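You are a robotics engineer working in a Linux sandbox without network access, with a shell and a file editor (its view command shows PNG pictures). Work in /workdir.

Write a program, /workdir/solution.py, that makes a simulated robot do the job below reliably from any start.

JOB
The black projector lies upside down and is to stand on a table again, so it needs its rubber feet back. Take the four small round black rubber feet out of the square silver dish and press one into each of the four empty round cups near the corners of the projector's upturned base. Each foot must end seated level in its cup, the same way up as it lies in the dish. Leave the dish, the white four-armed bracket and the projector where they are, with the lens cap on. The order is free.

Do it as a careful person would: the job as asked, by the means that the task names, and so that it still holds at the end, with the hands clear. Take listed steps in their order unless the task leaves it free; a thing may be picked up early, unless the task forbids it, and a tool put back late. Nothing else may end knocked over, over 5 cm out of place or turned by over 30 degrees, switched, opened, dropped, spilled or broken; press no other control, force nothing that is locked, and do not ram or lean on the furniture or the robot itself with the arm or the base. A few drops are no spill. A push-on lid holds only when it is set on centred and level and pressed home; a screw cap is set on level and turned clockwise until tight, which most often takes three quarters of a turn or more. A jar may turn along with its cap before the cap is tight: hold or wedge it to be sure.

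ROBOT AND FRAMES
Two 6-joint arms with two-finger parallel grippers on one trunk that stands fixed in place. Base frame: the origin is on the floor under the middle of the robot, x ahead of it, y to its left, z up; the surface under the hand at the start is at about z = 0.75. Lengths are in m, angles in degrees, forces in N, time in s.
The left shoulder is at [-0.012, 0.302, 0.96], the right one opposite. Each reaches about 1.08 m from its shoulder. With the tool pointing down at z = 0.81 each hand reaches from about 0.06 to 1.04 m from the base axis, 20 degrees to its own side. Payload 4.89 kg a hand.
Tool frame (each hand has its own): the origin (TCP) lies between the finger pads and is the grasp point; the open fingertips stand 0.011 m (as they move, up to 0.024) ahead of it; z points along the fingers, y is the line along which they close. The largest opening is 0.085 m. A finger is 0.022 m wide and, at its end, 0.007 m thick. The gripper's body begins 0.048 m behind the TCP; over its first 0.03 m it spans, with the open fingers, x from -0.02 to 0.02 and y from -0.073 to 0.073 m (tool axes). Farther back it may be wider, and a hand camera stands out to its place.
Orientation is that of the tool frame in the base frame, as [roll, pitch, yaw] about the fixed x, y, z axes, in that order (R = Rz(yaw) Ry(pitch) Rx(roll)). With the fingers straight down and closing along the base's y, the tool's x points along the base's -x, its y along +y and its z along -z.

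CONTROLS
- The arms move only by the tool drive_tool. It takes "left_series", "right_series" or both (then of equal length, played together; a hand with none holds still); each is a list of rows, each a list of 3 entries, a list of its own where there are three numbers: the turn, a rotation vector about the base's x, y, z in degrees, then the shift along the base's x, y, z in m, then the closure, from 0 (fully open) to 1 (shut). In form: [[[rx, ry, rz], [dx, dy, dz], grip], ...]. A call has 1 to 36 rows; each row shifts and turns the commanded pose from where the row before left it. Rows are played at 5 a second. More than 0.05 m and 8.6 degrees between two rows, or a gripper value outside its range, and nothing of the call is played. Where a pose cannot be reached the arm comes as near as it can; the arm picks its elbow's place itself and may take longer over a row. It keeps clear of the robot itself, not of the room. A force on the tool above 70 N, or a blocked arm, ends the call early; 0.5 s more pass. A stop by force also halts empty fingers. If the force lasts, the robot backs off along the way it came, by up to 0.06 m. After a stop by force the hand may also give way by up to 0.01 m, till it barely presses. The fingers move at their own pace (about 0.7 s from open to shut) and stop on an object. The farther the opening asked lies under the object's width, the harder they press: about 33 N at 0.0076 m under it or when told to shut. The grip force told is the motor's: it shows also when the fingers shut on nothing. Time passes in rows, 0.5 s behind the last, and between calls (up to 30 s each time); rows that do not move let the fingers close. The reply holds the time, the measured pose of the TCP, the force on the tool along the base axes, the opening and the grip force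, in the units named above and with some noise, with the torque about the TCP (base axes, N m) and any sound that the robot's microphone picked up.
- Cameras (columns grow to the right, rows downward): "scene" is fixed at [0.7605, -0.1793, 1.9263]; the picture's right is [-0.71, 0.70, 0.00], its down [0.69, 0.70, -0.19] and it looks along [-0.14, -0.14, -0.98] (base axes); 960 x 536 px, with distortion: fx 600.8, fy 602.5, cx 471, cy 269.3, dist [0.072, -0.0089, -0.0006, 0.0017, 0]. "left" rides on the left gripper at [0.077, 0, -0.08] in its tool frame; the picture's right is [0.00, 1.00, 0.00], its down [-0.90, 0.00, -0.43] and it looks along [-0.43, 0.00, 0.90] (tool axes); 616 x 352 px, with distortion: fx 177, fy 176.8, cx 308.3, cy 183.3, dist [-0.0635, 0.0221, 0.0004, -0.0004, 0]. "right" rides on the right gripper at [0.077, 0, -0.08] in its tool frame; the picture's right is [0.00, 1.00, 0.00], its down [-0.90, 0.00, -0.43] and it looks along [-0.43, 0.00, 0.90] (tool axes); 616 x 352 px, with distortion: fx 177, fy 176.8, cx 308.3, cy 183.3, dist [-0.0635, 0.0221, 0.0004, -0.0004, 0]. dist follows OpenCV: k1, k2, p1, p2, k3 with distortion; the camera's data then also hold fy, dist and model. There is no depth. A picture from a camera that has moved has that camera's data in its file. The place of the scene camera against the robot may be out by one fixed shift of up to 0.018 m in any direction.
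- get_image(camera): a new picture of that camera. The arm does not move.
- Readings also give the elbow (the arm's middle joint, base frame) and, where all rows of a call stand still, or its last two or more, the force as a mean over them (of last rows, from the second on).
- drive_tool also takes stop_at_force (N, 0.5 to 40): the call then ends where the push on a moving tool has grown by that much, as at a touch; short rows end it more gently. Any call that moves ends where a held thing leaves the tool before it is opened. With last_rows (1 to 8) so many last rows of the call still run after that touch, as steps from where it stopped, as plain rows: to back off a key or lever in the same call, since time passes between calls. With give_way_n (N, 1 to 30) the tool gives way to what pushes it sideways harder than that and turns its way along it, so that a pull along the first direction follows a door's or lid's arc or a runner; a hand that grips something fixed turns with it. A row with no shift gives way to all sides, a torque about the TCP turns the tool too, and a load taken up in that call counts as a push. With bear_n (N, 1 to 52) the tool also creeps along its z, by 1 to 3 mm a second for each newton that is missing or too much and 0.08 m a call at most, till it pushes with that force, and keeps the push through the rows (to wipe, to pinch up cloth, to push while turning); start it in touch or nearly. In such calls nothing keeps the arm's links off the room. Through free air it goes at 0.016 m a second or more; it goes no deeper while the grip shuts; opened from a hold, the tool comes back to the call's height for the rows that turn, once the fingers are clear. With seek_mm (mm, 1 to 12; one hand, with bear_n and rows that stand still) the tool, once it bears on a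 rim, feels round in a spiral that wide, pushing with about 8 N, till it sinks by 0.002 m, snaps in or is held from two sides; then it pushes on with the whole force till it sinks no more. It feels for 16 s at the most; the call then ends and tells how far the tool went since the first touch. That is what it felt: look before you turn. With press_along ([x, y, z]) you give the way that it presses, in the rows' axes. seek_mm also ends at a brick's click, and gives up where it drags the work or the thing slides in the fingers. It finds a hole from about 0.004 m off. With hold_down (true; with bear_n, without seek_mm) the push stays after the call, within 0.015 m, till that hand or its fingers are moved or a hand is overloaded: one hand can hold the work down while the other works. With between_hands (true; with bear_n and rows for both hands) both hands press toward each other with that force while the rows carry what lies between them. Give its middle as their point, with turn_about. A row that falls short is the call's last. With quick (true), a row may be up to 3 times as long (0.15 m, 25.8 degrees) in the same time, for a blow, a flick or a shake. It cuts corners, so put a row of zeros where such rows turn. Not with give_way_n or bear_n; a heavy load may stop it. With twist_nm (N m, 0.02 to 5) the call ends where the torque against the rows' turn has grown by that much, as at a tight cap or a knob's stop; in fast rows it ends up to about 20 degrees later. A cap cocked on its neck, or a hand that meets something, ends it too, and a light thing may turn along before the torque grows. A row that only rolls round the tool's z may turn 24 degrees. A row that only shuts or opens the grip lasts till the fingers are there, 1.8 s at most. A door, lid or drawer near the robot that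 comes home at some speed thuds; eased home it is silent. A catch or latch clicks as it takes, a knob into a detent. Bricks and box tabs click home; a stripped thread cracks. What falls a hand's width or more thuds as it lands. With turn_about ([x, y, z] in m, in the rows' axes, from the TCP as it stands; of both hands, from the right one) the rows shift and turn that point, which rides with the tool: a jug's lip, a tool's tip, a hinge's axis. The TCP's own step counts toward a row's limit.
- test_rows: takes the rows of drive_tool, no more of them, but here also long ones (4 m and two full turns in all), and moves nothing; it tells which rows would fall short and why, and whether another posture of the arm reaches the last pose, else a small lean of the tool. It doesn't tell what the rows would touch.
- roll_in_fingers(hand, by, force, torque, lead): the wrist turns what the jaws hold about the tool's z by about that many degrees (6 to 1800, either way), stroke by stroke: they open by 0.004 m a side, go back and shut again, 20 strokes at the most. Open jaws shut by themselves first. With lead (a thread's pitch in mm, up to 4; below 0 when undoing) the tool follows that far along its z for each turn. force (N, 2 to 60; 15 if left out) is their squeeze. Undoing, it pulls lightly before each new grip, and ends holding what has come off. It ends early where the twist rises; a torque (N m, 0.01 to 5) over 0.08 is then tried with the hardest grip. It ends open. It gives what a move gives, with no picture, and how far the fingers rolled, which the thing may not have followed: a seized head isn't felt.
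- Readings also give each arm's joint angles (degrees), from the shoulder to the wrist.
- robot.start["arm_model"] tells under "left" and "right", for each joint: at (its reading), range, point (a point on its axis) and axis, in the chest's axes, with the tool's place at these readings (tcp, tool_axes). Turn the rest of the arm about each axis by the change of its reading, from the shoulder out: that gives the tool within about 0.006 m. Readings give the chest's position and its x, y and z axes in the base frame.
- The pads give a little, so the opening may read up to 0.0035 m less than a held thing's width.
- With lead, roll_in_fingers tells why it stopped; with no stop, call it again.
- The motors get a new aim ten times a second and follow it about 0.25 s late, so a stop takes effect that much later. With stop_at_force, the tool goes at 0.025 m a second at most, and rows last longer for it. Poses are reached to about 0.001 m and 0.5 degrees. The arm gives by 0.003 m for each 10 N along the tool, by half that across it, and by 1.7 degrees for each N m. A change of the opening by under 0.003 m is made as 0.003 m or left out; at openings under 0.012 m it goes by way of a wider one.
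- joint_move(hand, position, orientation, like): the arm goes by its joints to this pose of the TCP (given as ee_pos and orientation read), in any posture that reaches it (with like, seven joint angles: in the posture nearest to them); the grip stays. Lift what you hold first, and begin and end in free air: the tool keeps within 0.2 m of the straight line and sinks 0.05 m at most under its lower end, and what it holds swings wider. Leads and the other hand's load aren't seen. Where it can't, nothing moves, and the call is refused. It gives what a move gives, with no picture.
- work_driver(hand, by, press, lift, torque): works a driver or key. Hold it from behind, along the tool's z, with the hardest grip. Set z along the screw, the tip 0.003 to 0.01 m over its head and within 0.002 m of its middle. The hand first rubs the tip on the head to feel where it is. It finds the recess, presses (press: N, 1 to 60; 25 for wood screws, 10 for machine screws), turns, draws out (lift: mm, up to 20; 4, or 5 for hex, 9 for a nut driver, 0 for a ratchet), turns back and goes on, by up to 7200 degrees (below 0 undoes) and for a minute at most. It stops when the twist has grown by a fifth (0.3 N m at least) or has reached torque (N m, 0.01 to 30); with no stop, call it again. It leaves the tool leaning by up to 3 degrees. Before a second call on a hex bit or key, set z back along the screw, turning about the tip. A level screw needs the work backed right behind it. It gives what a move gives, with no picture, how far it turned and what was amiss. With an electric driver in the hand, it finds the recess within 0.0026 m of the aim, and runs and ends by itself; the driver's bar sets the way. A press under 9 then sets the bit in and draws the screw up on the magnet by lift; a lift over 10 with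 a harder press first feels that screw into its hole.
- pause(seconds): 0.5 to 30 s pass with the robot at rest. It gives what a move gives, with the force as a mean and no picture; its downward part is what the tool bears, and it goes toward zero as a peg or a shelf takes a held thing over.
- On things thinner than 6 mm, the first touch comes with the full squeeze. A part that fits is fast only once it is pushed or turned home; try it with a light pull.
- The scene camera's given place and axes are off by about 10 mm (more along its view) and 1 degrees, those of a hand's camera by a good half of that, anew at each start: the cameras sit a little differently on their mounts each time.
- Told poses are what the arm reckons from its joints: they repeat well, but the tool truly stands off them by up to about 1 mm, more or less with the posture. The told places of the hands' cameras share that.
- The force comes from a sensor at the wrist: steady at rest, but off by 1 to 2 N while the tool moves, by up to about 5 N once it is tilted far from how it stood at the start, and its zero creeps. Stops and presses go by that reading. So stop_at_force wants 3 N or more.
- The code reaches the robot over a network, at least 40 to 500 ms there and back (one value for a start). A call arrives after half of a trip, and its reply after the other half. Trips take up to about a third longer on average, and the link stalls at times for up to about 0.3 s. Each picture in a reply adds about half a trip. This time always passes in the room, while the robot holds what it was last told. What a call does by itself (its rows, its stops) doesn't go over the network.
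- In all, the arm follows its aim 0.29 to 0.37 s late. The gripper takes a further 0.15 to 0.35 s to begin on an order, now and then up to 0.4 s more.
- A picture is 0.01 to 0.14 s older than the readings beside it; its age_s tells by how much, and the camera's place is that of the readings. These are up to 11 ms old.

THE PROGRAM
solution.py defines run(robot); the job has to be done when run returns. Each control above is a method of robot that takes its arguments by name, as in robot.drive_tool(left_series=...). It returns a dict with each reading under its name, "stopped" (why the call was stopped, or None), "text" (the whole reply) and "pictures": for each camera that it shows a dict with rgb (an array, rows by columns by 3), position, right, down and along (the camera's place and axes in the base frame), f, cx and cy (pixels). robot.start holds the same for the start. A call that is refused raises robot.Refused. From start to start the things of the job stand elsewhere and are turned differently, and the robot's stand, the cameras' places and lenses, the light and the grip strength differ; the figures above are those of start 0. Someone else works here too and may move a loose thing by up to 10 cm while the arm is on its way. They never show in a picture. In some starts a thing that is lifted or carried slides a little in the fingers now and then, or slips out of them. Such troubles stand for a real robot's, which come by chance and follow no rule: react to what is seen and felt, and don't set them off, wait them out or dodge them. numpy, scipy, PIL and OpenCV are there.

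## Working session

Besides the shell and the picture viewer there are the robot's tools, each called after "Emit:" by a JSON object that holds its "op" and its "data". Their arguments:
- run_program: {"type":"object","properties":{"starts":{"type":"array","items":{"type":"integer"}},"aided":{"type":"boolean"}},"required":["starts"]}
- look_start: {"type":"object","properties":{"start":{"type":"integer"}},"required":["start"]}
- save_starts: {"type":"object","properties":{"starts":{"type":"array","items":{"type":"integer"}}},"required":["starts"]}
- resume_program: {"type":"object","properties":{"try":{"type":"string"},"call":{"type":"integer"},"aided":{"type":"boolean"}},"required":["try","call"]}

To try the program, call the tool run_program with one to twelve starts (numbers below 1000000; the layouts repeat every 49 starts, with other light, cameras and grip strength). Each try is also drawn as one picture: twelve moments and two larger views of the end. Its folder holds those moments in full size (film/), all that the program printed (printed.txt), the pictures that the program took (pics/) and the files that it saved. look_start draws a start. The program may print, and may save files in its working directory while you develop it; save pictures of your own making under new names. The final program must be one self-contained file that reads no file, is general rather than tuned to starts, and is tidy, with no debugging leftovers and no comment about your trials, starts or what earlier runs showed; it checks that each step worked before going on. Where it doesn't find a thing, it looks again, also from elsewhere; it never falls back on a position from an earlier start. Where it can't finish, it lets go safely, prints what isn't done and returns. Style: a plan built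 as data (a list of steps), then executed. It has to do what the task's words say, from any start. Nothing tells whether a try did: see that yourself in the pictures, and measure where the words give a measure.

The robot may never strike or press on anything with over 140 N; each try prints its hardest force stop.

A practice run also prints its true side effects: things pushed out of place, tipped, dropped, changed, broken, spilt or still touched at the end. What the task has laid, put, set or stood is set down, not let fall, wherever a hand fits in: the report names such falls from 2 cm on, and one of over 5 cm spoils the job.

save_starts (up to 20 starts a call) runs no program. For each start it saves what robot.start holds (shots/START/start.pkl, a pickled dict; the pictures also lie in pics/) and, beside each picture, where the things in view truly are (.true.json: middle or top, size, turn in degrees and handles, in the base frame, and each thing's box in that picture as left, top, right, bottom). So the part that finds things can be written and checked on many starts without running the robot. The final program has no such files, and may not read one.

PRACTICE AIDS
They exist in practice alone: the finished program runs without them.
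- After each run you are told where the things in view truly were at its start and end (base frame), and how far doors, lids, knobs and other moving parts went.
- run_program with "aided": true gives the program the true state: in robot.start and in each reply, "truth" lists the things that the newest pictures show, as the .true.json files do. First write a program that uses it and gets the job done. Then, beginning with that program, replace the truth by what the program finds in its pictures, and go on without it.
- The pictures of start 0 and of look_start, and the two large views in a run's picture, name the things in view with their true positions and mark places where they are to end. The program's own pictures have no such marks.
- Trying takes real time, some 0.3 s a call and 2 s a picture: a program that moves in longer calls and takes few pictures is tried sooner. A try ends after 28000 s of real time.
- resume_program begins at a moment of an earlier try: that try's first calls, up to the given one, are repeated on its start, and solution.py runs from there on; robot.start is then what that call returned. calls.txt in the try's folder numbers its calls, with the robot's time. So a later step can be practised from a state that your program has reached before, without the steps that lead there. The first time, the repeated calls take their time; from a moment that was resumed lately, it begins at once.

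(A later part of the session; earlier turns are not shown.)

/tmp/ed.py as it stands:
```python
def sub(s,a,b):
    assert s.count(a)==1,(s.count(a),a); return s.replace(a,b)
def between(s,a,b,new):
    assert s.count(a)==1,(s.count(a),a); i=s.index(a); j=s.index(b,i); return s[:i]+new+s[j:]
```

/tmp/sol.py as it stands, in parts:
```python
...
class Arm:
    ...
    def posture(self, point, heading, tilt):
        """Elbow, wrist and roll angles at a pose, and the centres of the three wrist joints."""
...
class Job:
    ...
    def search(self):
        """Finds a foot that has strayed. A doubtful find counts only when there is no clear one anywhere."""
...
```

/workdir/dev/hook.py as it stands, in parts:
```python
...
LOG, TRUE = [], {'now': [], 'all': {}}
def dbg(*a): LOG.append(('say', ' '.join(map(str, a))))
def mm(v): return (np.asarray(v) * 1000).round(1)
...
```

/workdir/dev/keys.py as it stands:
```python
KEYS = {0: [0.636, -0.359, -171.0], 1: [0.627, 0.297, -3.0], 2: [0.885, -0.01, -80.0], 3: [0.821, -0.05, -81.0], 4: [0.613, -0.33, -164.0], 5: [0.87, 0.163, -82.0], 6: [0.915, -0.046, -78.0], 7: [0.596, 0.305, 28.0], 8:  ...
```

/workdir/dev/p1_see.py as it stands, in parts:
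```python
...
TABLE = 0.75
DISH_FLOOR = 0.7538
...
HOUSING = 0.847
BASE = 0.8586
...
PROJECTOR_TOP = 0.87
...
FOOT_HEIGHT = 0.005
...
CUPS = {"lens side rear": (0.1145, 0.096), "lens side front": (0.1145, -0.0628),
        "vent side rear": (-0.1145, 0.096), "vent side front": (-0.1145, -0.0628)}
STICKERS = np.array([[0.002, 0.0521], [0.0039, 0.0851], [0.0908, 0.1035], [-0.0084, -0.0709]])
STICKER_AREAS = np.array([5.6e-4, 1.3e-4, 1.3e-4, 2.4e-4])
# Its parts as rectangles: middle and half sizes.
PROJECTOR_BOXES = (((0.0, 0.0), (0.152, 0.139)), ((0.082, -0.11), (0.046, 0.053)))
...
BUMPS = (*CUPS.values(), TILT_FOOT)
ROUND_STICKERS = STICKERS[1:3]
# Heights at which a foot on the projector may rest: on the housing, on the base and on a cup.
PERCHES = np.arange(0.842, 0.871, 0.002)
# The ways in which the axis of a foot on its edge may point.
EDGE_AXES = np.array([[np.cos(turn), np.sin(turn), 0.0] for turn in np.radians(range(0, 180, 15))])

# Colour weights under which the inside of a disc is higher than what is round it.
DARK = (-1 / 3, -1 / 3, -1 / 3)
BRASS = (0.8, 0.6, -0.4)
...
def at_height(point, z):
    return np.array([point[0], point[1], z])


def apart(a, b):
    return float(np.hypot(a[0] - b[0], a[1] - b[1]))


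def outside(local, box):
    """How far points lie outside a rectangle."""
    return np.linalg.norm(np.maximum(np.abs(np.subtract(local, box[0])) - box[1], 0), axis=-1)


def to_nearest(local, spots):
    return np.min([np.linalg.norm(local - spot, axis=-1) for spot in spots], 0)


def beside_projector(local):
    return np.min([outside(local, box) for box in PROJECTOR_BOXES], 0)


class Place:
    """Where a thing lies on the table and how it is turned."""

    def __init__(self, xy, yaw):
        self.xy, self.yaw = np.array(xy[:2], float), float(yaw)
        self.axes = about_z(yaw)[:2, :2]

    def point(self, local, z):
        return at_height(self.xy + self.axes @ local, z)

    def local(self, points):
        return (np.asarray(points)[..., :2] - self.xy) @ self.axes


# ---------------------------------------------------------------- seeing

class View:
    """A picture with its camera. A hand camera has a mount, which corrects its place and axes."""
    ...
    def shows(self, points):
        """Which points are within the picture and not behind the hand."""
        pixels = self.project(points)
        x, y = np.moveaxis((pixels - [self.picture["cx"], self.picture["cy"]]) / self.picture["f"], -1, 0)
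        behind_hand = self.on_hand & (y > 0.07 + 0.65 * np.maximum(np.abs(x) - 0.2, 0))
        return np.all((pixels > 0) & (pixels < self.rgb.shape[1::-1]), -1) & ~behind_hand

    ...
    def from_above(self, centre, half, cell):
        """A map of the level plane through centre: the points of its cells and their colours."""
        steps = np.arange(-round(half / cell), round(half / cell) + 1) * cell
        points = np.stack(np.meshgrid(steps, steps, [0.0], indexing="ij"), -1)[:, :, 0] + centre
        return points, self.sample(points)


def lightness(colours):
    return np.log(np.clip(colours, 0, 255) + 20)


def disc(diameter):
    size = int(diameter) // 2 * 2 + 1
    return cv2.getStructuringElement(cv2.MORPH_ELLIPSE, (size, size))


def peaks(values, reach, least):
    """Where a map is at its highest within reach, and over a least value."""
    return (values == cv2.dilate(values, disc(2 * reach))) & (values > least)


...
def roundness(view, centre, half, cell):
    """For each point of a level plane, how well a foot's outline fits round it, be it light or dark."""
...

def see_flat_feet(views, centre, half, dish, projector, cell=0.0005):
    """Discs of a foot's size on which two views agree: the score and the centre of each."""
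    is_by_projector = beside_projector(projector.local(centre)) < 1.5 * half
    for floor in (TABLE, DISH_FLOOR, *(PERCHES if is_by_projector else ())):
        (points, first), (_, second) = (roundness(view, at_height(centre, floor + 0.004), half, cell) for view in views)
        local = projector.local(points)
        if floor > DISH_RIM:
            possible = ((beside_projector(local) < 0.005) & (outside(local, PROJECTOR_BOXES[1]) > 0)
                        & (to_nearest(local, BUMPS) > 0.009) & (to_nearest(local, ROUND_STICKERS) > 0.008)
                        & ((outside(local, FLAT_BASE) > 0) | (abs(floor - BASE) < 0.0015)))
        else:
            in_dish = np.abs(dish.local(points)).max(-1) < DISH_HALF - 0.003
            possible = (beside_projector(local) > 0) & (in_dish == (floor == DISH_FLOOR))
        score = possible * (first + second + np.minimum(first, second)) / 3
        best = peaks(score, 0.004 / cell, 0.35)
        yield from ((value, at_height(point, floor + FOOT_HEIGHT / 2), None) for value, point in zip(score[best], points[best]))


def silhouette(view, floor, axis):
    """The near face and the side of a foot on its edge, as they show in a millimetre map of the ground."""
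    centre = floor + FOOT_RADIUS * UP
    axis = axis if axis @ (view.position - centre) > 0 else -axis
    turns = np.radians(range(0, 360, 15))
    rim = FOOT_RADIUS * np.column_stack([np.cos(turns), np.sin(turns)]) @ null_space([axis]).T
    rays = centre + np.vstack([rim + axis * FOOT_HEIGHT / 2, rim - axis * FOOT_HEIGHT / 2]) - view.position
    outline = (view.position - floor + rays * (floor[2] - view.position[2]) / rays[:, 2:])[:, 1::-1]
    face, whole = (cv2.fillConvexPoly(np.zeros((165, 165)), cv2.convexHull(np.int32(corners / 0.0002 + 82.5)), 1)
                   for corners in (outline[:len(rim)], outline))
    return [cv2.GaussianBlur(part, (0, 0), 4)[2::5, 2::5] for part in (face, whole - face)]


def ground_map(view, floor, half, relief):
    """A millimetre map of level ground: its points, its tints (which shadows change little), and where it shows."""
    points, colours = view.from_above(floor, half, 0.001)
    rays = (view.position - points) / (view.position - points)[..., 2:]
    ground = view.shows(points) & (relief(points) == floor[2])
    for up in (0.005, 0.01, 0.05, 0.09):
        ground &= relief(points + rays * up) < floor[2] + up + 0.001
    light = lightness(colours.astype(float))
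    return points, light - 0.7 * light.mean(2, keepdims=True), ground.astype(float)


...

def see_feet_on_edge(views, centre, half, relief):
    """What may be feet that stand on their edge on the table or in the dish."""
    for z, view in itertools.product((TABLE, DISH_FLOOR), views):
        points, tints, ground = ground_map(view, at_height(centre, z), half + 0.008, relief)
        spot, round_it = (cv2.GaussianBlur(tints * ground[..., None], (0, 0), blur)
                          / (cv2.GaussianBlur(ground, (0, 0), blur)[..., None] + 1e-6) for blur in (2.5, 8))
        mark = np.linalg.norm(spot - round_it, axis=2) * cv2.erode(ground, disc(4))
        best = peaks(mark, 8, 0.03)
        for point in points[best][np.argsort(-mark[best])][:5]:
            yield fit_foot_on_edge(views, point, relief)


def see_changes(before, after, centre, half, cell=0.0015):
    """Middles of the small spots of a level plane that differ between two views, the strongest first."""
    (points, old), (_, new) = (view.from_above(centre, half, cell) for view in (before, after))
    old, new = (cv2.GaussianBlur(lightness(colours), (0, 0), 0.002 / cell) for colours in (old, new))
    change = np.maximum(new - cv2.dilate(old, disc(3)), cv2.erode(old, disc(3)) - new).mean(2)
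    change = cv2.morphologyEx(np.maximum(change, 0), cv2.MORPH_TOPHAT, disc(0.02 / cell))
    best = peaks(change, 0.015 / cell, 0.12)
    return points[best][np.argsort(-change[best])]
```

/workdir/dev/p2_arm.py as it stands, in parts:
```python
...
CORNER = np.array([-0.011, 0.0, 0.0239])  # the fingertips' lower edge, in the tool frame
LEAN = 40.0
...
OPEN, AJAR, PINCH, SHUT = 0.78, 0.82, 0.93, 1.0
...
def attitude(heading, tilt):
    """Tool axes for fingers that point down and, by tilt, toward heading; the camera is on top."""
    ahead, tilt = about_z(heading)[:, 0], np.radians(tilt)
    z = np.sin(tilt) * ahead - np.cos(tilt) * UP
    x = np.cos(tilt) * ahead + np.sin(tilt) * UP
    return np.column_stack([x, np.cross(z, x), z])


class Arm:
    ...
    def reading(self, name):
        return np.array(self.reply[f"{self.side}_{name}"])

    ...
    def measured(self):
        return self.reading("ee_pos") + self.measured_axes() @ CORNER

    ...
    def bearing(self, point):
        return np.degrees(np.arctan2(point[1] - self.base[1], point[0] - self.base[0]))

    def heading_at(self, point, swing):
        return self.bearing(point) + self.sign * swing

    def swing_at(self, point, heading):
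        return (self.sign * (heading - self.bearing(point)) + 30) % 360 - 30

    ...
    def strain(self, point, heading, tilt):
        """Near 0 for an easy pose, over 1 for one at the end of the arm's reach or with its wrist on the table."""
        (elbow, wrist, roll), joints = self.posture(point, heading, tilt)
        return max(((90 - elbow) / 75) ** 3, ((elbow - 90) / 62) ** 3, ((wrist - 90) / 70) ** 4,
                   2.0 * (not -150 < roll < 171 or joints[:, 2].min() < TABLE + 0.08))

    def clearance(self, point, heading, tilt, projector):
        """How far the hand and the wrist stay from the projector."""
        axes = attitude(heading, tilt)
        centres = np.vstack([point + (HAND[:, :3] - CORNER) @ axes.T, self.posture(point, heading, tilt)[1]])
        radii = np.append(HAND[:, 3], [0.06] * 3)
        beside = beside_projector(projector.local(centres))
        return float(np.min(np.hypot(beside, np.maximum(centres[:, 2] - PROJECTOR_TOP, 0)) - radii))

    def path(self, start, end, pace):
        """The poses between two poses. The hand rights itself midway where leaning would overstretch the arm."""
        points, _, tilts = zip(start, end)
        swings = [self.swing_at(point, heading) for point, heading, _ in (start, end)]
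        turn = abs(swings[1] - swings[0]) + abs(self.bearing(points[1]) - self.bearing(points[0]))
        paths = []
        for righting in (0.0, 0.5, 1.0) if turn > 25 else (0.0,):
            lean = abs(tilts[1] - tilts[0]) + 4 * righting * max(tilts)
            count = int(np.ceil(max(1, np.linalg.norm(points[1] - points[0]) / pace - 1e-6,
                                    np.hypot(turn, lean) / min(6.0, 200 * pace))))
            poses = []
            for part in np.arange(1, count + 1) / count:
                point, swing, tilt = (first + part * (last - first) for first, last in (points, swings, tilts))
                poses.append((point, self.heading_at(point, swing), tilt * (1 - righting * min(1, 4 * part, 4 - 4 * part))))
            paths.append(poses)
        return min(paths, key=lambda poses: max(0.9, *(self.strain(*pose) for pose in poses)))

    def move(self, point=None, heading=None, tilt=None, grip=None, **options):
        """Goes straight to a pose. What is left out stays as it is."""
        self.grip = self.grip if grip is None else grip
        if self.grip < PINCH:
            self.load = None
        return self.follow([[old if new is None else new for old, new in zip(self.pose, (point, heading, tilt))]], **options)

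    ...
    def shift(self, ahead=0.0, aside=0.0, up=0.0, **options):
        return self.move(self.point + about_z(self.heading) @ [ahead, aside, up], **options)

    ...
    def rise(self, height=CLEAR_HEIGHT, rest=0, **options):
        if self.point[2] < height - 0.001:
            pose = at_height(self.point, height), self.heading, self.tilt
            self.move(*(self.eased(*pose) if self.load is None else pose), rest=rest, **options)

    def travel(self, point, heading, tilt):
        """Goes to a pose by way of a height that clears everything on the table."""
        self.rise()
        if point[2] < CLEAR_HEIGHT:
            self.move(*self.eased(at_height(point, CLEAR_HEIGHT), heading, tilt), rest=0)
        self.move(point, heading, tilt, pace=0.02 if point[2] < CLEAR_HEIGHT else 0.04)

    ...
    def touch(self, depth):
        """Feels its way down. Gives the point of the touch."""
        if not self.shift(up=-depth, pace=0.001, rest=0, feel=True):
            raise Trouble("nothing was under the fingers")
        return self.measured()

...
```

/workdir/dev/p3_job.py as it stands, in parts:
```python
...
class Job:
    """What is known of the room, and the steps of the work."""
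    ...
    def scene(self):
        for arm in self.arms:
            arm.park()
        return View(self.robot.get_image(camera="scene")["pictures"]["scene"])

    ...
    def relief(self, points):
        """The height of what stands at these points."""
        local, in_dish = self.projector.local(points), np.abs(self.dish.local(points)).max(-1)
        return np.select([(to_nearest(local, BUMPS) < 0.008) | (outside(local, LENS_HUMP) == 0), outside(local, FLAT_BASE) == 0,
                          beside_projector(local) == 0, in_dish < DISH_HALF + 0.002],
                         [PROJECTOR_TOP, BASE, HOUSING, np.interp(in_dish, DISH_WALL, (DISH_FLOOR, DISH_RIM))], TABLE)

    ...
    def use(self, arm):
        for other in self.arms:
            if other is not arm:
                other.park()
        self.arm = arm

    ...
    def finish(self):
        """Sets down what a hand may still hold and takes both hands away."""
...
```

View /tmp/a.png

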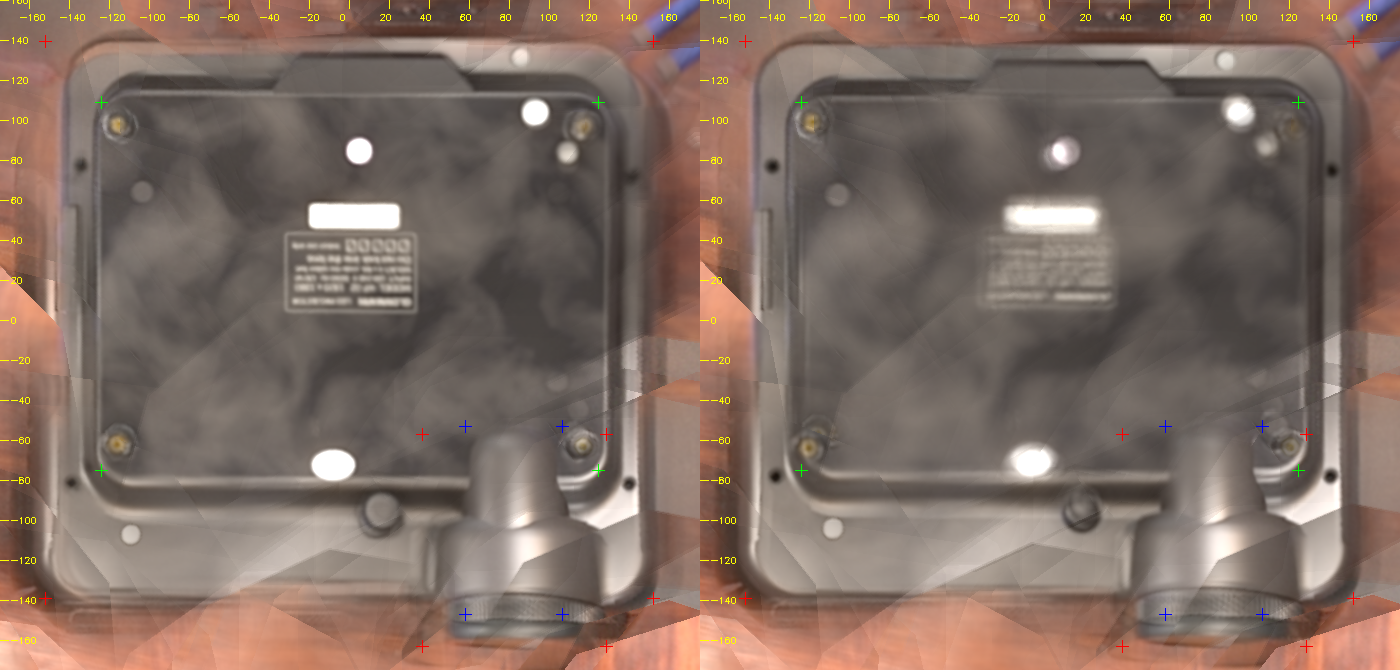

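```bash
cd /workdir; cat > dev/tests_relief.py <<'E'
TESTS = {}
LIMIT = 2200
def run(robot):
    job = Job(robot); job.scene()
    t = TRUE['all']['projector']; job.projector = P = Place(t['centre'], t['yaw'])
    d = TRUE['all']['screw dish']; job.dish = Place(d['centre'], d['yaw'])
    dbg('P', t, d['centre'])
    def best(points, local_headings, tilt):
        return min(((max(a.strain(p, P.yaw + h, tilt) for p in points) + 3 * (not 5 < a.swing_at(points[0], P.yaw + h) < 270), i, P.yaw + h) for i, a in enumerate(job.arms) for h in local_headings))
    def profile(name, locs, heads, tilt=35):
        pts = [P.point(l, 0.85) for l in locs]
        s, i, h = best(pts, heads, tilt); arm = job.arms[i]; job.use(arm)
        arm.move(grip=SHUT); arm.travel(at_height(pts[0], 0.9), h, tilt); out = []
        for l, p in zip(locs, pts):
            try:
                arm.move(at_height(p, 0.875 if not out else max(0.864, z + 0.008))); q = arm.touch(0.036); z = q[2]
                out.append((*mm(P.local(q)).round().tolist(), float(mm(z)))); arm.shift(up=0.012, rest=0)
            except Trouble as e:
                out.append((l, str(e))); break
        dbg(name, round(s, 2), arm.side, round(h - P.yaw), out); arm.rise()
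    for heads in ((90,), (-90,)):
        try: profile('front', [(-0.07, y) for y in np.arange(-0.066, -0.142, -0.006)], heads)
        except Trouble as e: dbg(e)
        try: profile('rear', [(-0.07, y) for y in np.arange(0.104, 0.142, 0.004)], heads)
        except Trouble as e: dbg(e)
    for name, locs, heads in (('tab', [(0.01, y) for y in np.arange(0.108, 0.142, 0.005)], (90, -90)),
                              ('side+', [(x, 0.03) for x in np.arange(0.12, 0.156, 0.004)], (0, 180)),
                              ('side-', [(-x, -0.03) for x in np.arange(0.12, 0.156, 0.004)], (0, 180)),
                              ('lens', [(0.082, y) for y in np.arange(-0.05, -0.165, -0.012)], (90, -90)),
                              ('barrel', [(x, -0.118) for x in np.arange(0.09, -0.03, -0.012)], (0, 180))):
        try: profile(name, locs, heads)
        except Trouble as e: dbg(name, e)
    tilt = 69
    spot = P.point((-0.07, -0.17), 0.76)
    s, i, h = best([spot], (90,), tilt); arm = job.arms[i]; job.use(arm); dbg('wall', s, arm.side, arm.swing_at(spot, h))
    arm.move(grip=SHUT); arm.travel(at_height(spot, 0.83), h, 58)
    for z, tilt in ((0.82, 58), (0.79, 58), (0.77, 58), (0.76, 58), (0.752, 58), (0.752, 66)):
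        arm.move(at_height(spot, z), tilt=tilt)
        hit = arm.shift(ahead=0.045, pace=0.002, rest=0, feel=True)
        dbg('wall', z, tilt, hit, mm(P.local(arm.measured())), mm(arm.measured()[2]), arm.reading('ft_force'), arm.reading('ft_torque'))
        arm.move(at_height(spot, z))
    job.finish()
E
cat dev/p1_see.py dev/p2_arm.py dev/p3_job.py dev/keys.py dev/tests_relief.py dev/hook.py > solution.py
python3 - <<'E'
import sys; sys.path[:0]=['/workdir/dev']
from t_bench import *
for n in range(40):
    j=job(n); P=j.projector; sp=P.point((-.07,-.17),.76)
    o=[(round(a.strain(sp,P.yaw+90,66),2),round(a.swing_at(sp,P.yaw+90))) for a in j.arms]
    if min(o)[0]<.6: print(n,P.xy,P.yaw,mm(P.local(j.dish.xy)),o)
E
```

```text
0 [ 0.636 -0.359] -171.0 [  64.2 -272.4] [(np.float64(0.51), 258), (np.float64(2.0), 37)]
1 [0.627 0.297] -3.0 [ -28.8 -349. ] [(np.float64(2.0), 39), (np.float64(0.24), 242)]
4 [ 0.613 -0.33 ] -164.0 [   2.6 -292. ] [(np.float64(0.55), 261), (np.float64(2.0), 29)]
7 [0.596 0.305] 28.0 [-224.9 -282.5] [(np.float64(0.67), 74), (np.float64(0.4), 214)]
12 [0.745 0.201] -23.0 [  -7.8 -276. ] [(np.float64(2.0), 25), (np.float64(0.56), 261)]
14 [0.661 0.268] 3.0 [ -47.6 -315.9] [(np.float64(0.69), 49), (np.float64(0.18), 236)]
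16 [ 0.625 -0.285] 178.0 [  53.2 -233.3] [(np.float64(0.32), 243), (np.float64(0.67), 52)]
22 [0.663 0.206] -12.0 [ -66.5 -327. ] [(np.float64(2.0), 34), (np.float64(0.3), 246)]
28 [0.592 0.326] 1.0 [ -67.7 -324.9] [(np.float64(2.0), 40), (np.float64(0.2), 239)]
31 [0.716 0.199] -16.0 [  -0.3 -311.1] [(np.float64(2.0), 33), (np.float64(0.4), 252)]
39 [0.682 0.15 ] -23.0 [  49.8 -250.4] [(np.float64(2.0), 25), (np.float64(0.43), 254)]
```

Emit:
{"op": "run_program", "data": {"starts": [14], "aided": true}}

```text
start 14: the program ran to its end; ended at 674 s after 301 calls; force stops 0; side effects: none; picture: runs/033_start14/film.png
truly, at the start (base frame, m): lens side rear foot cup top [0.771, 0.369, 0.865], turned 3.0 degrees; lens side front foot cup top [0.779, 0.211, 0.865], turned 3.0 degrees; vent side rear foot cup top [0.542, 0.358, 0.865], turned 3.0 degrees; vent side front foot cup top [0.55, 0.2, 0.865], turned 3.0 degrees; screw dish middle [0.63, -0.05, 0.756], turned -90.0 degrees; projector middle [0.661, 0.268, 0.81], turned 3.0 degrees; lens cap middle [0.75, 0.116, 0.822], turned 3.0 degrees; ceiling bracket middle [1.256, -0.29, 0.775], turned -90.0 degrees; dust filter middle [0.518, 0.29, 0.817], turned 3.0 degrees; tilt foot middle [0.682, 0.173, 0.857], turned 3.0 degrees; focus ring middle [0.75, 0.126, 0.822], turned to 20.0 degrees (shut 0.0, open 120.0)
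truly, at the end (base frame, m): rubber foot middle [0.645, -0.055, 0.756], turned -90.0 degrees; lens side rear foot cup top [0.771, 0.37, 0.865], turned 3.0 degrees; lens side front foot cup top [0.778, 0.211, 0.865], turned 3.0 degrees; vent side rear foot cup top [0.543, 0.359, 0.865], turned 3.0 degrees; vent side front foot cup top [0.55, 0.201, 0.865], turned 3.0 degrees; screw dish middle [0.627, -0.037, 0.756], turned -90.0 degrees; projector middle [0.661, 0.269, 0.81], turned 3.0 degrees; lens cap middle [0.75, 0.117, 0.822], turned 3.0 degrees; ceiling bracket middle [1.256, -0.29, 0.775], turned -90.0 degrees
truly, parts that move: focus ring turns from 0 (shut) to 120 (open) degrees: 20 at the start, 19.9 to 20 on the way, 19.9 at the end
```

```bash
cd /workdir; cat runs/033_start14/dbg.txt | sed 's/np.float64//g' | cut -c1-600
```

```text
P {'name': 'projector', 'centre': [0.661, 0.268, 0.81], 'size': [0.32, 0.281, 0.12], 'yaw': 3.0, 'tilt': 0, 'foot_top_z': [0.75, 0.87]} [0.63, -0.05, 0.756]
front 0.04 left 90 [(-70.0, -66.0, 858.9), (-70.0, -72.0, 858.7), (-70.0, -78.0, 859.0), (-70.0, -84.0, 856.7), (-71.0, -90.0, 852.6), (-70.0, -96.0, 848.4), (-70.0, -102.0, 845.5), (-70.0, -108.0, 845.3), (-70.0, -114.0, 844.5), (-70.0, -120.0, 844.3), (-70.0, -126.0, 843.6), (-70.0, -131.0, 843.1), (-71.0, -138.0, 839.2)]
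rear 0.06 left 90 [(-70.0, 104.0, 859.0), (-70.0, 108.0, 859.1), (-70.0, 112.0, 859.0), (-70.0, 117.0, 854.4), (-70.0, 120.0, 849.9), (-70.0, 124.0, 847.0), (-70.0, 128.0, 846.7), (-70.0, 132.0, 846.8), (-70.0, 136.0, 846.9), (-71.0, 140.0, 842.0)]
front 0.08 left -90 [(-70.0, -66.0, 858.7), (-71.0, -72.0, 858.7), (-70.0, -78.0, 858.8), (-70.0, -85.0, 852.9), (-71.0, -90.0, 846.9), (-70.0, -96.0, 846.2), (-70.0, -102.0, 845.3), (-70.0, -109.0, 845.0), (-71.0, -114.0, 844.7), (-70.0, -120.0, 844.1), (-70.0, -126.0, 843.5), (-70.0, -132.0, 842.9), (-71.0, -139.0, 837.3)]
rear 0.07 left -90 [(-71.0, 104.0, 859.0), (-70.0, 108.0, 858.8), (-71.0, 112.0, 858.9), (-70.0, 116.0, 857.2), (-70.0, 120.0, 854.4), (-70.0, 124.0, 851.4), (-70.0, 128.0, 848.8), (-71.0, 132.0, 846.8), (-70.0, 136.0, 846.9), (-70.0, 140.0, 844.9)]
tab 0.05 left -90 [(9.0, 108.0, 858.9), (10.0, 112.0, 859.0), (9.0, 117.0, 858.7), (10.0, 123.0, 858.8), (9.0, 127.0, 858.7), (9.0, 133.0, 856.9), (10.0, 138.0, 853.7)]
side+ the right arm does not reach that far
side- 0.0 left 180 [(-120.0, -30.0, 858.9), (-125.0, -31.0, 858.8), (-128.0, -30.0, 855.0), (-133.0, -30.0, 848.7), (-136.0, -31.0, 846.8), (-140.0, -30.0, 846.7), (-144.0, -31.0, 846.7), (-148.0, -30.0, 843.2), (-152.0, -30.0, 838.7)]
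lens 0.06 left -90 [(81.0, -50.0, 865.1), (82.0, -62.0, 869.9), (82.0, -74.0, 869.8), (82.0, -86.0, 869.9), (82.0, -98.0, 869.8), (81.0, -110.0, 869.7), (81.0, -122.0, 869.5), (81.0, -134.0, 869.6), (81.0, -147.0, 866.9), (81.0, -158.0, 867.1)]
barrel 0.81 left 180 [(89.0, -119.0, 868.7), (77.0, -118.0, 869.0), (65.0, -118.0, 866.3), (53.0, -119.0, 859.6), (41.0, -119.0, 846.7), (29.0, -118.0, 844.8), (17.0, -118.0, 844.9), (6.0, -119.0, 844.8), (-6.0, -119.0, 844.9), (-19.0, -118.0, 844.9)]
wall 0.19329531868128164 left 235.94001080460936
wall 0.82 58 True [ -70.9 -148.6] 819.9 [ 0.1 -0.4 -2. ] [ 0.25  0.04 -0.02]
wall 0.79 58 True [ -71.2 -150.9] 789.8 [ 0.  -1.1 -1.8] [ 0.21  0.01 -0.05]
wall 0.77 58 True [ -70.6 -148.9] 769.9 [ 0.1  0.  -1.9] [ 0.21  0.03 -0.02]
wall 0.76 58 True [ -70.9 -147.4] 760.4 [-0.3 -1.  -2. ] [ 0.27  0.   -0.07]
wall 0.752 58 True [ -70.3 -146. ] 752.1 [-0.7 -0.3 -2.5] [ 0.32 -0.04 -0.12]
wall 0.752 66 True [ -71.  -143.4] 752.5 [ 0.1 -0.5 -1.4] [ 0.17  0.02 -0.05]
```

```bash
cd /workdir; grep -n -B8 -A6 "90 N\|9[0-9]\.[0-9] N" runs/032_start16/dbg.txt | sed 's/np.float64//g' | cut -c1-260 | head -40; echo; grep -n -B3 "fell short" runs/032_start8/dbg.txt | sed 's/np.float64//g'| cut -c1-200 | head -24; head -c 600 runs/032_start16/calls.txt
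```

```text
54-== carry vent side rear 140.7
55-  cup [-0.9, -0.5] vs guess [-0.  -0.2] 3.4 1.0
56-  held ([0.0, -0.0, 2.0], 0) 22.1
57-== regrip vent side rear 162.9
58-  ledge 0.95 [-0.5, -0.5, 1.6] guess [-0.0, 0.5, -3.0] bright 72 138
59-grip floor -1.6 up 0.3 0.0099 21.7
60-held [0.  0.5 1.3] true ([1.2, -0.8, 1.9], 1)
61-== insert vent side rear 183.5
62:STOP stopped in row 8 (right hand): the force on the tool passed its limit at 90 N (the readings are from after the stop); the commanded pose is now the measured one [ 1.2 -0.8  4.5] 0.0026
63-TROUBLE insert right arm: the foot slipped out of the fingers at [ 0.7344 -0.3857  0.8682] [([0.598, -0.068, 0.756], 0), ([0.562, -0.068, 0.756], 0), ([0.741, -0.383, 0.868], 0), ([0.598, -0.032, 0.756], 0)]
64-== measure lens side rear 206.1
65-projector ([0.1, 0.2], 0.2)
66-  cup [-0.1, -0.2] vs guess [-0.4 -0. ] 3.3 1.0
67-  cup [-0.2, -0.4] vs guess [-0.5 -0.2] 3.4 1.0
68-  cup [-0.0, -0.3] vs guess [-0.4 -0.1] 3.3 1.0

175-  bench 0.46 [0. 0.] 240
176-  way 0.66 300 312 58.0
177-STOP None [-23.2   0.7  -0.9] 0.0189
178:TROUBLE fetch right arm: it fell short of its aim at [ 0.8987 -0.2418  0.8941] [([0.945, -0.249, 0.868], 0), ([0.787, -0.258, 0.868], 0), ([0.932, -0.02, 0.868], 0), ([0.932, -0.243, 0.861], 180)]
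--
210-  bench 0.46 [0. 0.] 240
211-  way 1.06 300 312 58.0
212-STOP None [-26.4  -3.8  -0.4] 0.0189
213:TROUBLE fetch right arm: it fell short of its aim at [ 0.8959 -0.248   0.8946] [([0.945, -0.249, 0.868], 0), ([0.787, -0.258, 0.868], 0), ([0.932, -0.02, 0.868], 0), ([0.932, -0.243, 0.861], 180)]
1 2.9 s drive_tool
2 6.7 s drive_tool
3 6.8 s get_image
4 17.0 s drive_tool
5 17.9 s drive_tool
6 18.0 s get_image
7 20.2 s drive_tool
8 20.4 s get_image
9 22.6 s drive_tool
10 22.6 s get_image
11 24.2 s drive_tool
12 24.3 s get_image
13 26.0 s drive_tool
14 26.1 s get_image
15 28.5 s drive_tool
16 28.6 s get_image
17 30.8 s drive_tool
18 30.9 s get_image
19 33.5 s drive_tool
20 33.6 s get_image
21 37.5 s drive_tool
22 37.6 s get_image
23 39.8 s drive_tool
24 47.0 s drive_tool
25 53.1 s drive_tool
26 53.2 s get_image
27 55.8 s drive_tool
28 55.9 s get_image
29 64.3 s drive_tool
30 65.2 s drive
```

```bash
cd /workdir; awk '$2>170 && $2<200' runs/032_start16/calls.txt | tr '\n' ';'; echo; ls runs/032_start16 | head; python3 - <<'E'
import sys; sys.path[:0]=['/workdir/dev']
from t_bench import *
j=job(8); a=j.arms[0]
for p in ([.9219,-.2425,.895],[.8987,-.2418,.8941]):
  p=np.array(p)
  for tilt in (58,40):
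    print(p,tilt,a.posture(p,312,tilt)[0].round(),round(a.strain(p,312,tilt),2),round(a.swing_at(p,312)))
print(j.robot.start['arm_model']['right'])
E
```

```text
98 171.0 s drive_tool;99 172.1 s drive_tool;100 172.2 s get_image;101 173.2 s drive_tool;102 174.1 s drive_tool;103 175.0 s drive_tool;104 176.2 s drive_tool;105 177.1 s drive_tool;106 178.2 s drive_tool;107 179.1 s drive_tool;108 180.3 s drive_tool;109 182.0 s drive_tool;110 183.5 s drive_tool;111 183.7 s get_image;112 185.1 s drive_tool;113 186.0 s drive_tool;114 187.1 s drive_tool;115 188.1 s drive_tool;116 189.2 s drive_tool;117 190.1 s drive_tool;118 191.3 s drive_tool;119 192.2 s drive_tool;120 193.3 s drive_tool;121 194.2 s drive_tool;122 195.4 s drive_tool;123 196.3 s drive_tool;124 197.4 s drive_tool;125 198.4 s drive_tool;126 199.5 s drive_tool;
calls.txt
dbg.txt
film
film.png
log.pkl
pics
printed.txt
solution.py
[ 0.9219 -0.2425  0.895 ] 58 [  62.  140. -133.] 0.25 300
[ 0.9219 -0.2425  0.895 ] 40 [  58.  124. -127.] 0.08 300
[ 0.8987 -0.2418  0.8941] 58 [  68.  140. -132.] 0.26 300
[ 0.8987 -0.2418  0.8941] 40 [  64.  124. -126.] 0.06 300
{'at': [-8.34, 6.79, 0.0, 88.94, 95.79, 90.17, -8.39], 'range': [[-170.0, 170.0], [-95.0, 112.0], [0.0, 0.0], [2.0, 164.0], [-66.0, 273.0], [-170.0, 170.0], [-175.0, 175.0]], 'point': [[0.06, -0.42, 0.0], [0.08, -0.2835, 0.0], [0.08, -0.2835, 0.0], [0.1107, -0.4204, 0.422], [0.4966, -0.477, 0.3829], [0.5151, -0.3513, 0.3829], [0.6141, -0.3661, 0.283]], 'axis': [[0.0, 0.0, 1.0], [0.1451, 0.9894, 0.0], [0.0, 0.0, 0.0], [0.1451, 0.9894, 0.0], [-0.1451, -0.9894, 0.0], [-0.9894, 0.1451, -0.0011], [0.0006, -0.0031, -1.0]], 'slides': [False, False, False, False, False, False, False], 'tcp': [0.6142, -0.3666, 0.141], 'tool_axes': [[-1.0, -0.0008, -0.0006], [-0.0008, 1.0,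 -0.0031], [0.0006, -0.0031, -1.0]]}
```

```bash
cd /workdir; cat > dev/tests_reach.py <<'E'
TESTS = {}
LIMIT = 2200
def run(robot):
    job = Job(robot); job.scene(); arm = job.arms[0]; out = []
    for point in ([.92, -.24, .895], [.92, -.24, .86], [.75, -.3, .86], [.55, -.3, .86], [.5, -.15, .86], [.75, 0, .86], [.75, -.45, .86], [.6, -.05, .752], [.75, -.1, .752], [.5, -.1, .752], [.6, -.5, .752]):
        point = np.array(point)
        for tilt in (-8, 20, 40, 58, 69):
            for swings in (range(230, 325, 10), range(70, -15, -10)):
                poses = [(at_height(point, 1.0), arm.heading_at(point, 150), 0), (at_height(point, 0.95), arm.heading_at(point, swings[0]), 0), (point, arm.heading_at(point, swings[0]), 0)]
                poses += [(point, arm.heading_at(point, s), tilt) for s in swings]
                p, A, rows = arm.point, arm.axes, []
                for there, h, t in poses:
                    B = attitude(h, t)
                    rows.append([Rotation.from_matrix(B @ A.T).as_rotvec(degrees=True).round(6).tolist(), (there - p - (B - A) @ CORNER).round(8).tolist(), OPEN]); p, A = there, B
                try: R = robot.test_rows(right_series=rows); txt = R['text']
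                except robot.Refused as e: txt = 'REF ' + str(e)
                dbg(json.dumps(dict(p=point.tolist(), tilt=tilt, swings=list(swings), strain=[round(float(arm.strain(*q)), 2) for q in poses[3:]], post=[arm.posture(*q)[0].round().tolist() for q in poses[3:]], txt=txt, keys=list(R))))
import json
E
cat dev/p1_see.py dev/p2_arm.py dev/p3_job.py dev/keys.py dev/tests_reach.py dev/hook.py > solution.py
```

```text
(no output)
```

Emit:
{"op": "run_program", "data": {"starts": [8], "aided": true}}

```text
start 8: the program ran to its end; ended at 13 s after 113 calls; force stops 0; side effects: none; picture: runs/034_start8/film.png
truly, at the start (base frame, m): rubber foot middle [0.598, -0.118, 0.756], turned -90.0 degrees; lens side rear foot cup top [0.944, -0.248, 0.865], turned -87.0 degrees; rubber foot middle [0.562, -0.118, 0.756], turned -90.0 degrees; lens side front foot cup top [0.786, -0.258, 0.865], turned -87.0 degrees; rubber foot middle [0.598, -0.082, 0.756], turned -90.0 degrees; vent side rear foot cup top [0.931, -0.02, 0.865], turned -87.0 degrees; rubber foot middle [0.562, -0.082, 0.756], turned -90.0 degrees; vent side front foot cup top [0.772, -0.029, 0.865], turned -87.0 degrees; screw dish middle [0.58, -0.1, 0.756], turned -90.0 degrees; projector middle [0.842, -0.14, 0.81], turned -87.0 degrees; lens cap middle [0.691, -0.231, 0.822], turned -87.0 degrees; ceiling bracket middle [1.206, -0.34, 0.775], turned -90.0 degrees; focus ring middle [0.701, -0.23, 0.822], turned to 20.0 degrees (shut 0.0, open 120.0); tilt foot middle [0.747, -0.161, 0.857], turned -87.0 degrees
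truly, at the end (base frame, m): rubber foot middle [0.598, -0.118, 0.756], turned -90.0 degrees; lens side rear foot cup top [0.944, -0.248, 0.865], turned -87.0 degrees; rubber foot middle [0.562, -0.118, 0.756], turned -90.0 degrees; lens side front foot cup top [0.786, -0.258, 0.865], turned -87.0 degrees; rubber foot middle [0.598, -0.082, 0.756], turned -90.0 degrees; vent side rear foot cup top [0.931, -0.02, 0.865], turned -87.0 degrees; rubber foot middle [0.562, -0.082, 0.756], turned -90.0 degrees; vent side front foot cup top [0.772, -0.029, 0.865], turned -87.0 degrees; screw dish middle [0.58, -0.1, 0.756], turned -90.0 degrees; projector middle [0.842, -0.14, 0.81], turned -87.0 degrees; lens cap middle [0.691, -0.231, 0.822], turned -87.0 degrees; ceiling bracket middle [1.206, -0.34, 0.775], turned -90.0 degrees
truly, parts that move: focus ring turns from 0 (shut) to 120 (open) degrees: 20 at the start, 20 to 20 on the way, 20 at the end
```

```bash
cd /workdir; python3 - <<'E'
import json
D=[json.loads(l) for l in open('runs/034_start8/dbg.txt') if l.startswith('{')]
print(D[0]['keys']); print(D[0]['txt'][:500]); print(D[6]['txt'][:900]); print(D[6]['post'])
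E
```

```text
['stopped', 'text', 'right hand would fall short', 'truth', 'pictures']
right hand would fall short: row 12, 13 (row 12: joint 3 at its end (1 is at the shoulder); short by 0.004 m and 10.0 degrees; no clear posture reaches the last pose from here; it does with the tool turned by [26.0, -14.0, -4.0] degrees about the base axes)
right hand would fall short: row 4, 5, 6, 7, 8 (row 4: joint 3 at its end (1 is at the shoulder); short by 0.022 m and 48.0 degrees; another posture of the arm reaches the last pose)
[[0.0, 129.0, -31.0], [0.0, 135.0, -39.0], [0.0, 141.0, -50.0], [0.0, 145.0, -63.0], [21.0, 148.0, -80.0], [42.0, 148.0, -98.0], [54.0, 145.0, -117.0], [62.0, 140.0, -132.0], [69.0, 132.0, -145.0], [75.0, 123.0, -156.0]]
```

```bash
cd /workdir; python3 - <<'E'
import json,re
D=[json.loads(l) for l in open('runs/034_start8/dbg.txt') if l.startswith('{')]
for d in D:
    m=re.search(r'short: row ([0-9, to]+) \((.*?);',d['txt'])
    bad=[int(x)-4 for x in re.findall(r'\d+',m.group(1))] if m else []
    wrong=[(d['swings'][i],d['strain'][i],d['post'][i]) for i in bad if i>=0 and d['strain'][i]<1.3]
    if wrong: print(d['p'],d['tilt'],m.group(1),m.group(2)[:60],wrong[0],len(wrong))
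E
```

```text
[0.92, -0.24, 0.895] 40 4, 5, 6, 7, 8 row 4: joint 3 at its end (1 is at the shoulder) (270, 0.64, [25.0, 130.0, -88.0]) 1
[0.92, -0.24, 0.895] 58 4, 5, 6, 7, 8 row 4: joint 3 at its end (1 is at the shoulder) (270, 0.77, [21.0, 148.0, -80.0]) 1
[0.92, -0.24, 0.895] 69 4, 5, 6, 7, 8, 10, 11, 12, 13 row 4: joint 3 at its end (1 is at the shoulder) (270, 0.99, [15.0, 158.0, -71.0]) 3
[0.92, -0.24, 0.86] 58 4, 5, 6, 7, 8 row 4: joint 3 at its end (1 is at the shoulder) (270, 0.69, [24.0, 148.0, -80.0]) 1
[0.92, -0.24, 0.86] 69 4, 5, 6, 7, 8, 10, 11, 12, 13 row 4: joint 3 at its end (1 is at the shoulder) (270, 0.9, [18.0, 158.0, -71.0]) 3
[0.75, -0.3, 0.86] 69 10, 11 row 10: the arm would meet the robot's body (290, 0.8, [94.0, 156.0, -119.0]) 2
[0.75, 0.0, 0.86] 40 4, 5 row 4: joint 3 at its end (1 is at the shoulder) (240, 1.08, [13.0, 124.0, -53.0]) 1
[0.75, 0.0, 0.86] 69 4, 5, 6, 7, 10, 11, 12, 13 row 4: joint 3 at its end (1 is at the shoulder) (260, 0.66, [26.0, 153.0, -49.0]) 3
[0.75, -0.45, 0.86] 69 10, 11 row 10: the arm would meet the robot's body (290, 0.81, [96.0, 156.0, -119.0]) 2
[0.75, -0.1, 0.752] 58 4, 5 row 4: joint 3 at its end (1 is at the shoulder) (240, 0.85, [19.0, 135.0, -38.0]) 1
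```

```bash
cd /workdir/dev; for p in p1_see p2_arm p3_job; do cp $p.py ${p%%_*}_v6.py; done
cat > /tmp/e.py <<'E'
from ed import *
# ---------------- p1
s=open('/workdir/dev/p1_see.py').read()
s=between(s,"# Its parts as rectangles","# The ways in which",'''ROUND_STICKERS = STICKERS[1:3]
# Its parts as rectangles, each a middle and half sizes: its outline, its flat base, and what stands above that.
OUTLINE = (((0.0, 0.0), (0.152, 0.139)), ((0.082, -0.11), (0.046, 0.053)))
FLAT_BASE = (((0.0, 0.017), (0.1255, 0.096)), ((0.0125, 0.12), (0.045, 0.012)))
HUMPS = (((0.082, -0.1), (0.024, 0.047)), ((0.082, -0.128), (0.04, 0.035)), ((0.016, -0.096), (0.01, 0.01)))
# The levels on which a foot may come to rest. The housing slopes down toward the front.
FLOORS = np.array([TABLE, DISH_FLOOR, HOUSING - 0.003, HOUSING, BASE])
''')
s=between(s,"def outside(","def to_nearest",'''def outside(local, boxes):
    """How far points lie outside some rectangles."""
    return np.min([np.linalg.norm(np.maximum(np.abs(local - middle) - half, 0), axis=-1) for middle, half in boxes], 0)


''')
s=between(s,"def beside_projector","class Place",'''def projector_height(local):
    """The height of the upturned projector at points within its outline."""
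    housing = HOUSING + 0.085 * np.minimum(local[..., 1] + 0.09, 0)
    is_high = (to_nearest(local, CUPS.values()) < 0.009) | (outside(local, HUMPS) == 0)
    return np.where(is_high, PROJECTOR_TOP, np.maximum(BASE - 1.2 * outside(local, FLAT_BASE), housing))


def floor_under(height):
    return FLOORS[np.maximum(np.searchsorted(FLOORS, height + 0.0015) - 1, 0)]


''')
s=sub(s,'''        return (np.asarray(points)[..., :2] - self.xy) @ self.axes
''','''        return (np.asarray(points)[..., :2] - self.xy) @ self.axes


def beside(projector, points):
    return outside(projector.local(points), OUTLINE)
''')
s=between(s,"def see_flat_feet","def silhouette",'''def see_flat_feet(views, centre, half, relief, cell=0.0005):
    """Discs of a foot's size on which two views agree: the score and the centre of each."""
    ground = relief(views[0].from_above(centre, half, cell)[0])
    levels = floor_under(ground)
    for floor in np.unique(levels):
        (points, first), (_, second) = (roundness(view, at_height(centre, floor + 0.004), half, cell) for view in views)
        score = (first + second + np.minimum(first, second)) / 3
        score *= (levels == floor) & (np.abs(ground - floor) < 0.006)
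        best = peaks(score, 0.004 / cell, 0.3)
        for value, point, z in zip(score[best], points[best], ground[best]):
            yield value, at_height(point, z + FOOT_HEIGHT / 2), None


''')
s=sub(s,"(relief(points) == floor[2])","(np.abs(relief(points) - floor[2]) < 0.002)")
s=sub(s,'''def see_feet_on_edge(views, centre, half, relief):
    """What may be feet that stand on their edge on the table or in the dish."""
    for z, view in itertools.product((TABLE, DISH_FLOOR), views):''','''def see_feet_on_edge(views, centre, half, relief, floors):
    """What may be feet that stand on their edge on one of these floors."""
    for z, view in itertools.product(floors, views):''')
s=s[:s.index("def see_changes")]+'''def see_changes(before, after, centre, half, cell):
    """Small spots of a level plane that differ between two views from one pose: the strength and the middle of each."""
    (points, old), (_, new) = (view.from_above(centre, half, cell) for view in (before, after))
    old, new = (cv2.GaussianBlur(lightness(colours), (0, 0), 0.0018 / cell) for colours in (old, new))
    change = np.maximum(new - cv2.dilate(old, disc(3)), cv2.erode(old, disc(3)) - new).mean(2)
    change = cv2.morphologyEx(np.maximum(change, 0), cv2.MORPH_TOPHAT, disc(0.02 / cell)) * after.shows(points)
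    best = peaks(change, 0.012 / cell, 0.05)
    return zip(change[best], points[best])
'''
open('/workdir/dev/p1_see.py','w').write(s)
# ---------------- p2
s=open('/workdir/dev/p2_arm.py').read()
s=sub(s,'''        beside = beside_projector(projector.local(centres))
        return float(np.min(np.hypot(beside, np.maximum(centres[:, 2] - PROJECTOR_TOP, 0)) - radii))''','''        above = np.maximum(centres[:, 2] - PROJECTOR_TOP, 0)
        return float(np.min(np.hypot(beside(projector, centres), above) - radii))''')
s=between(s,"    def path(","    def move(",'''    def line(self, start, end, pace):
        """The poses between two poses, at most a row apart."""
        points, _, tilts = zip(start, end)
        swings = [self.swing_at(point, heading) for point, heading, _ in (start, end)]
        turn = abs(swings[1] - swings[0]) + abs(self.bearing(points[1]) - self.bearing(points[0]))
        count = int(np.ceil(max(1, np.linalg.norm(points[1] - points[0]) / pace - 1e-6,
                                np.hypot(turn, tilts[1] - tilts[0]) / min(6.0, 300 * pace))))
        for part in np.arange(1, count + 1) / count:
            point, swing, tilt = (first + part * (last - first) for first, last in (points, swings, tilts))
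            yield point, self.heading_at(point, swing), tilt

    def path(self, start, end, pace):
        """The way between two poses. The hand rights itself for a turn in which leaning would overstretch the arm."""
        routes = [(start, end)]
        if abs(self.swing_at(*start[:2]) - self.swing_at(*end[:2])) > 25:
            routes += [(start, (*start[:2], lean), (*end[:2], lean), end) for lean in (LEAN, LEAN / 2, 0.0)]
        paths = [[pose for leg in zip(route, route[1:]) for pose in self.line(*leg, pace)] for route in routes]
        return min(paths, key=lambda poses: max(0.9, *(self.strain(*pose) for pose in poses)))

''')
open('/workdir/dev/p2_arm.py','w').write(s)
E
PYTHONPATH=/tmp python3 /tmp/e.py; grep -n "beside_projector\|PERCHES\|BUMPS\|LENS_HUMP\|FLAT_BASE\|PROJECTOR_BOXES\|ROUND_STICKERS" p1_see.py p2_arm.py p3_job.py hook.py | cut -c1-120
```

```text
p1_see.py:41:ROUND_STICKERS = STICKERS[1:3]
p1_see.py:44:FLAT_BASE = (((0.0, 0.017), (0.1255, 0.096)), ((0.0125, 0.12), (0.045, 0.012)))
p1_see.py:85:    return np.where(is_high, PROJECTOR_TOP, np.maximum(BASE - 1.2 * outside(local, FLAT_BASE), housing))
p3_job.py:107:        return np.select([(to_nearest(local, BUMPS) < 0.008) | (outside(local, LENS_HUMP) == 0), outside(l
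p3_job.py:108:                          beside_projector(local) == 0, in_dish < DISH_HALF + 0.002],
p3_job.py:295:        lane = [self.dish.xy, *lane[beside_projector(self.projector.local(lane)) > 0]]
p3_job.py:296:        return beside_projector(self.projector.local(spot)) < 0.005 or min(apart(spot, point) for point in
p3_job.py:306:            spot = higher if beside_projector(self.projector.local(higher)) < 0.003 else point + offset
p3_job.py:390:        by_wall = beside_projector(self.projector.local(points)) < 0.03
hook.py:56:            if beside_projector(job.projector.local(p)) == 0: break
```

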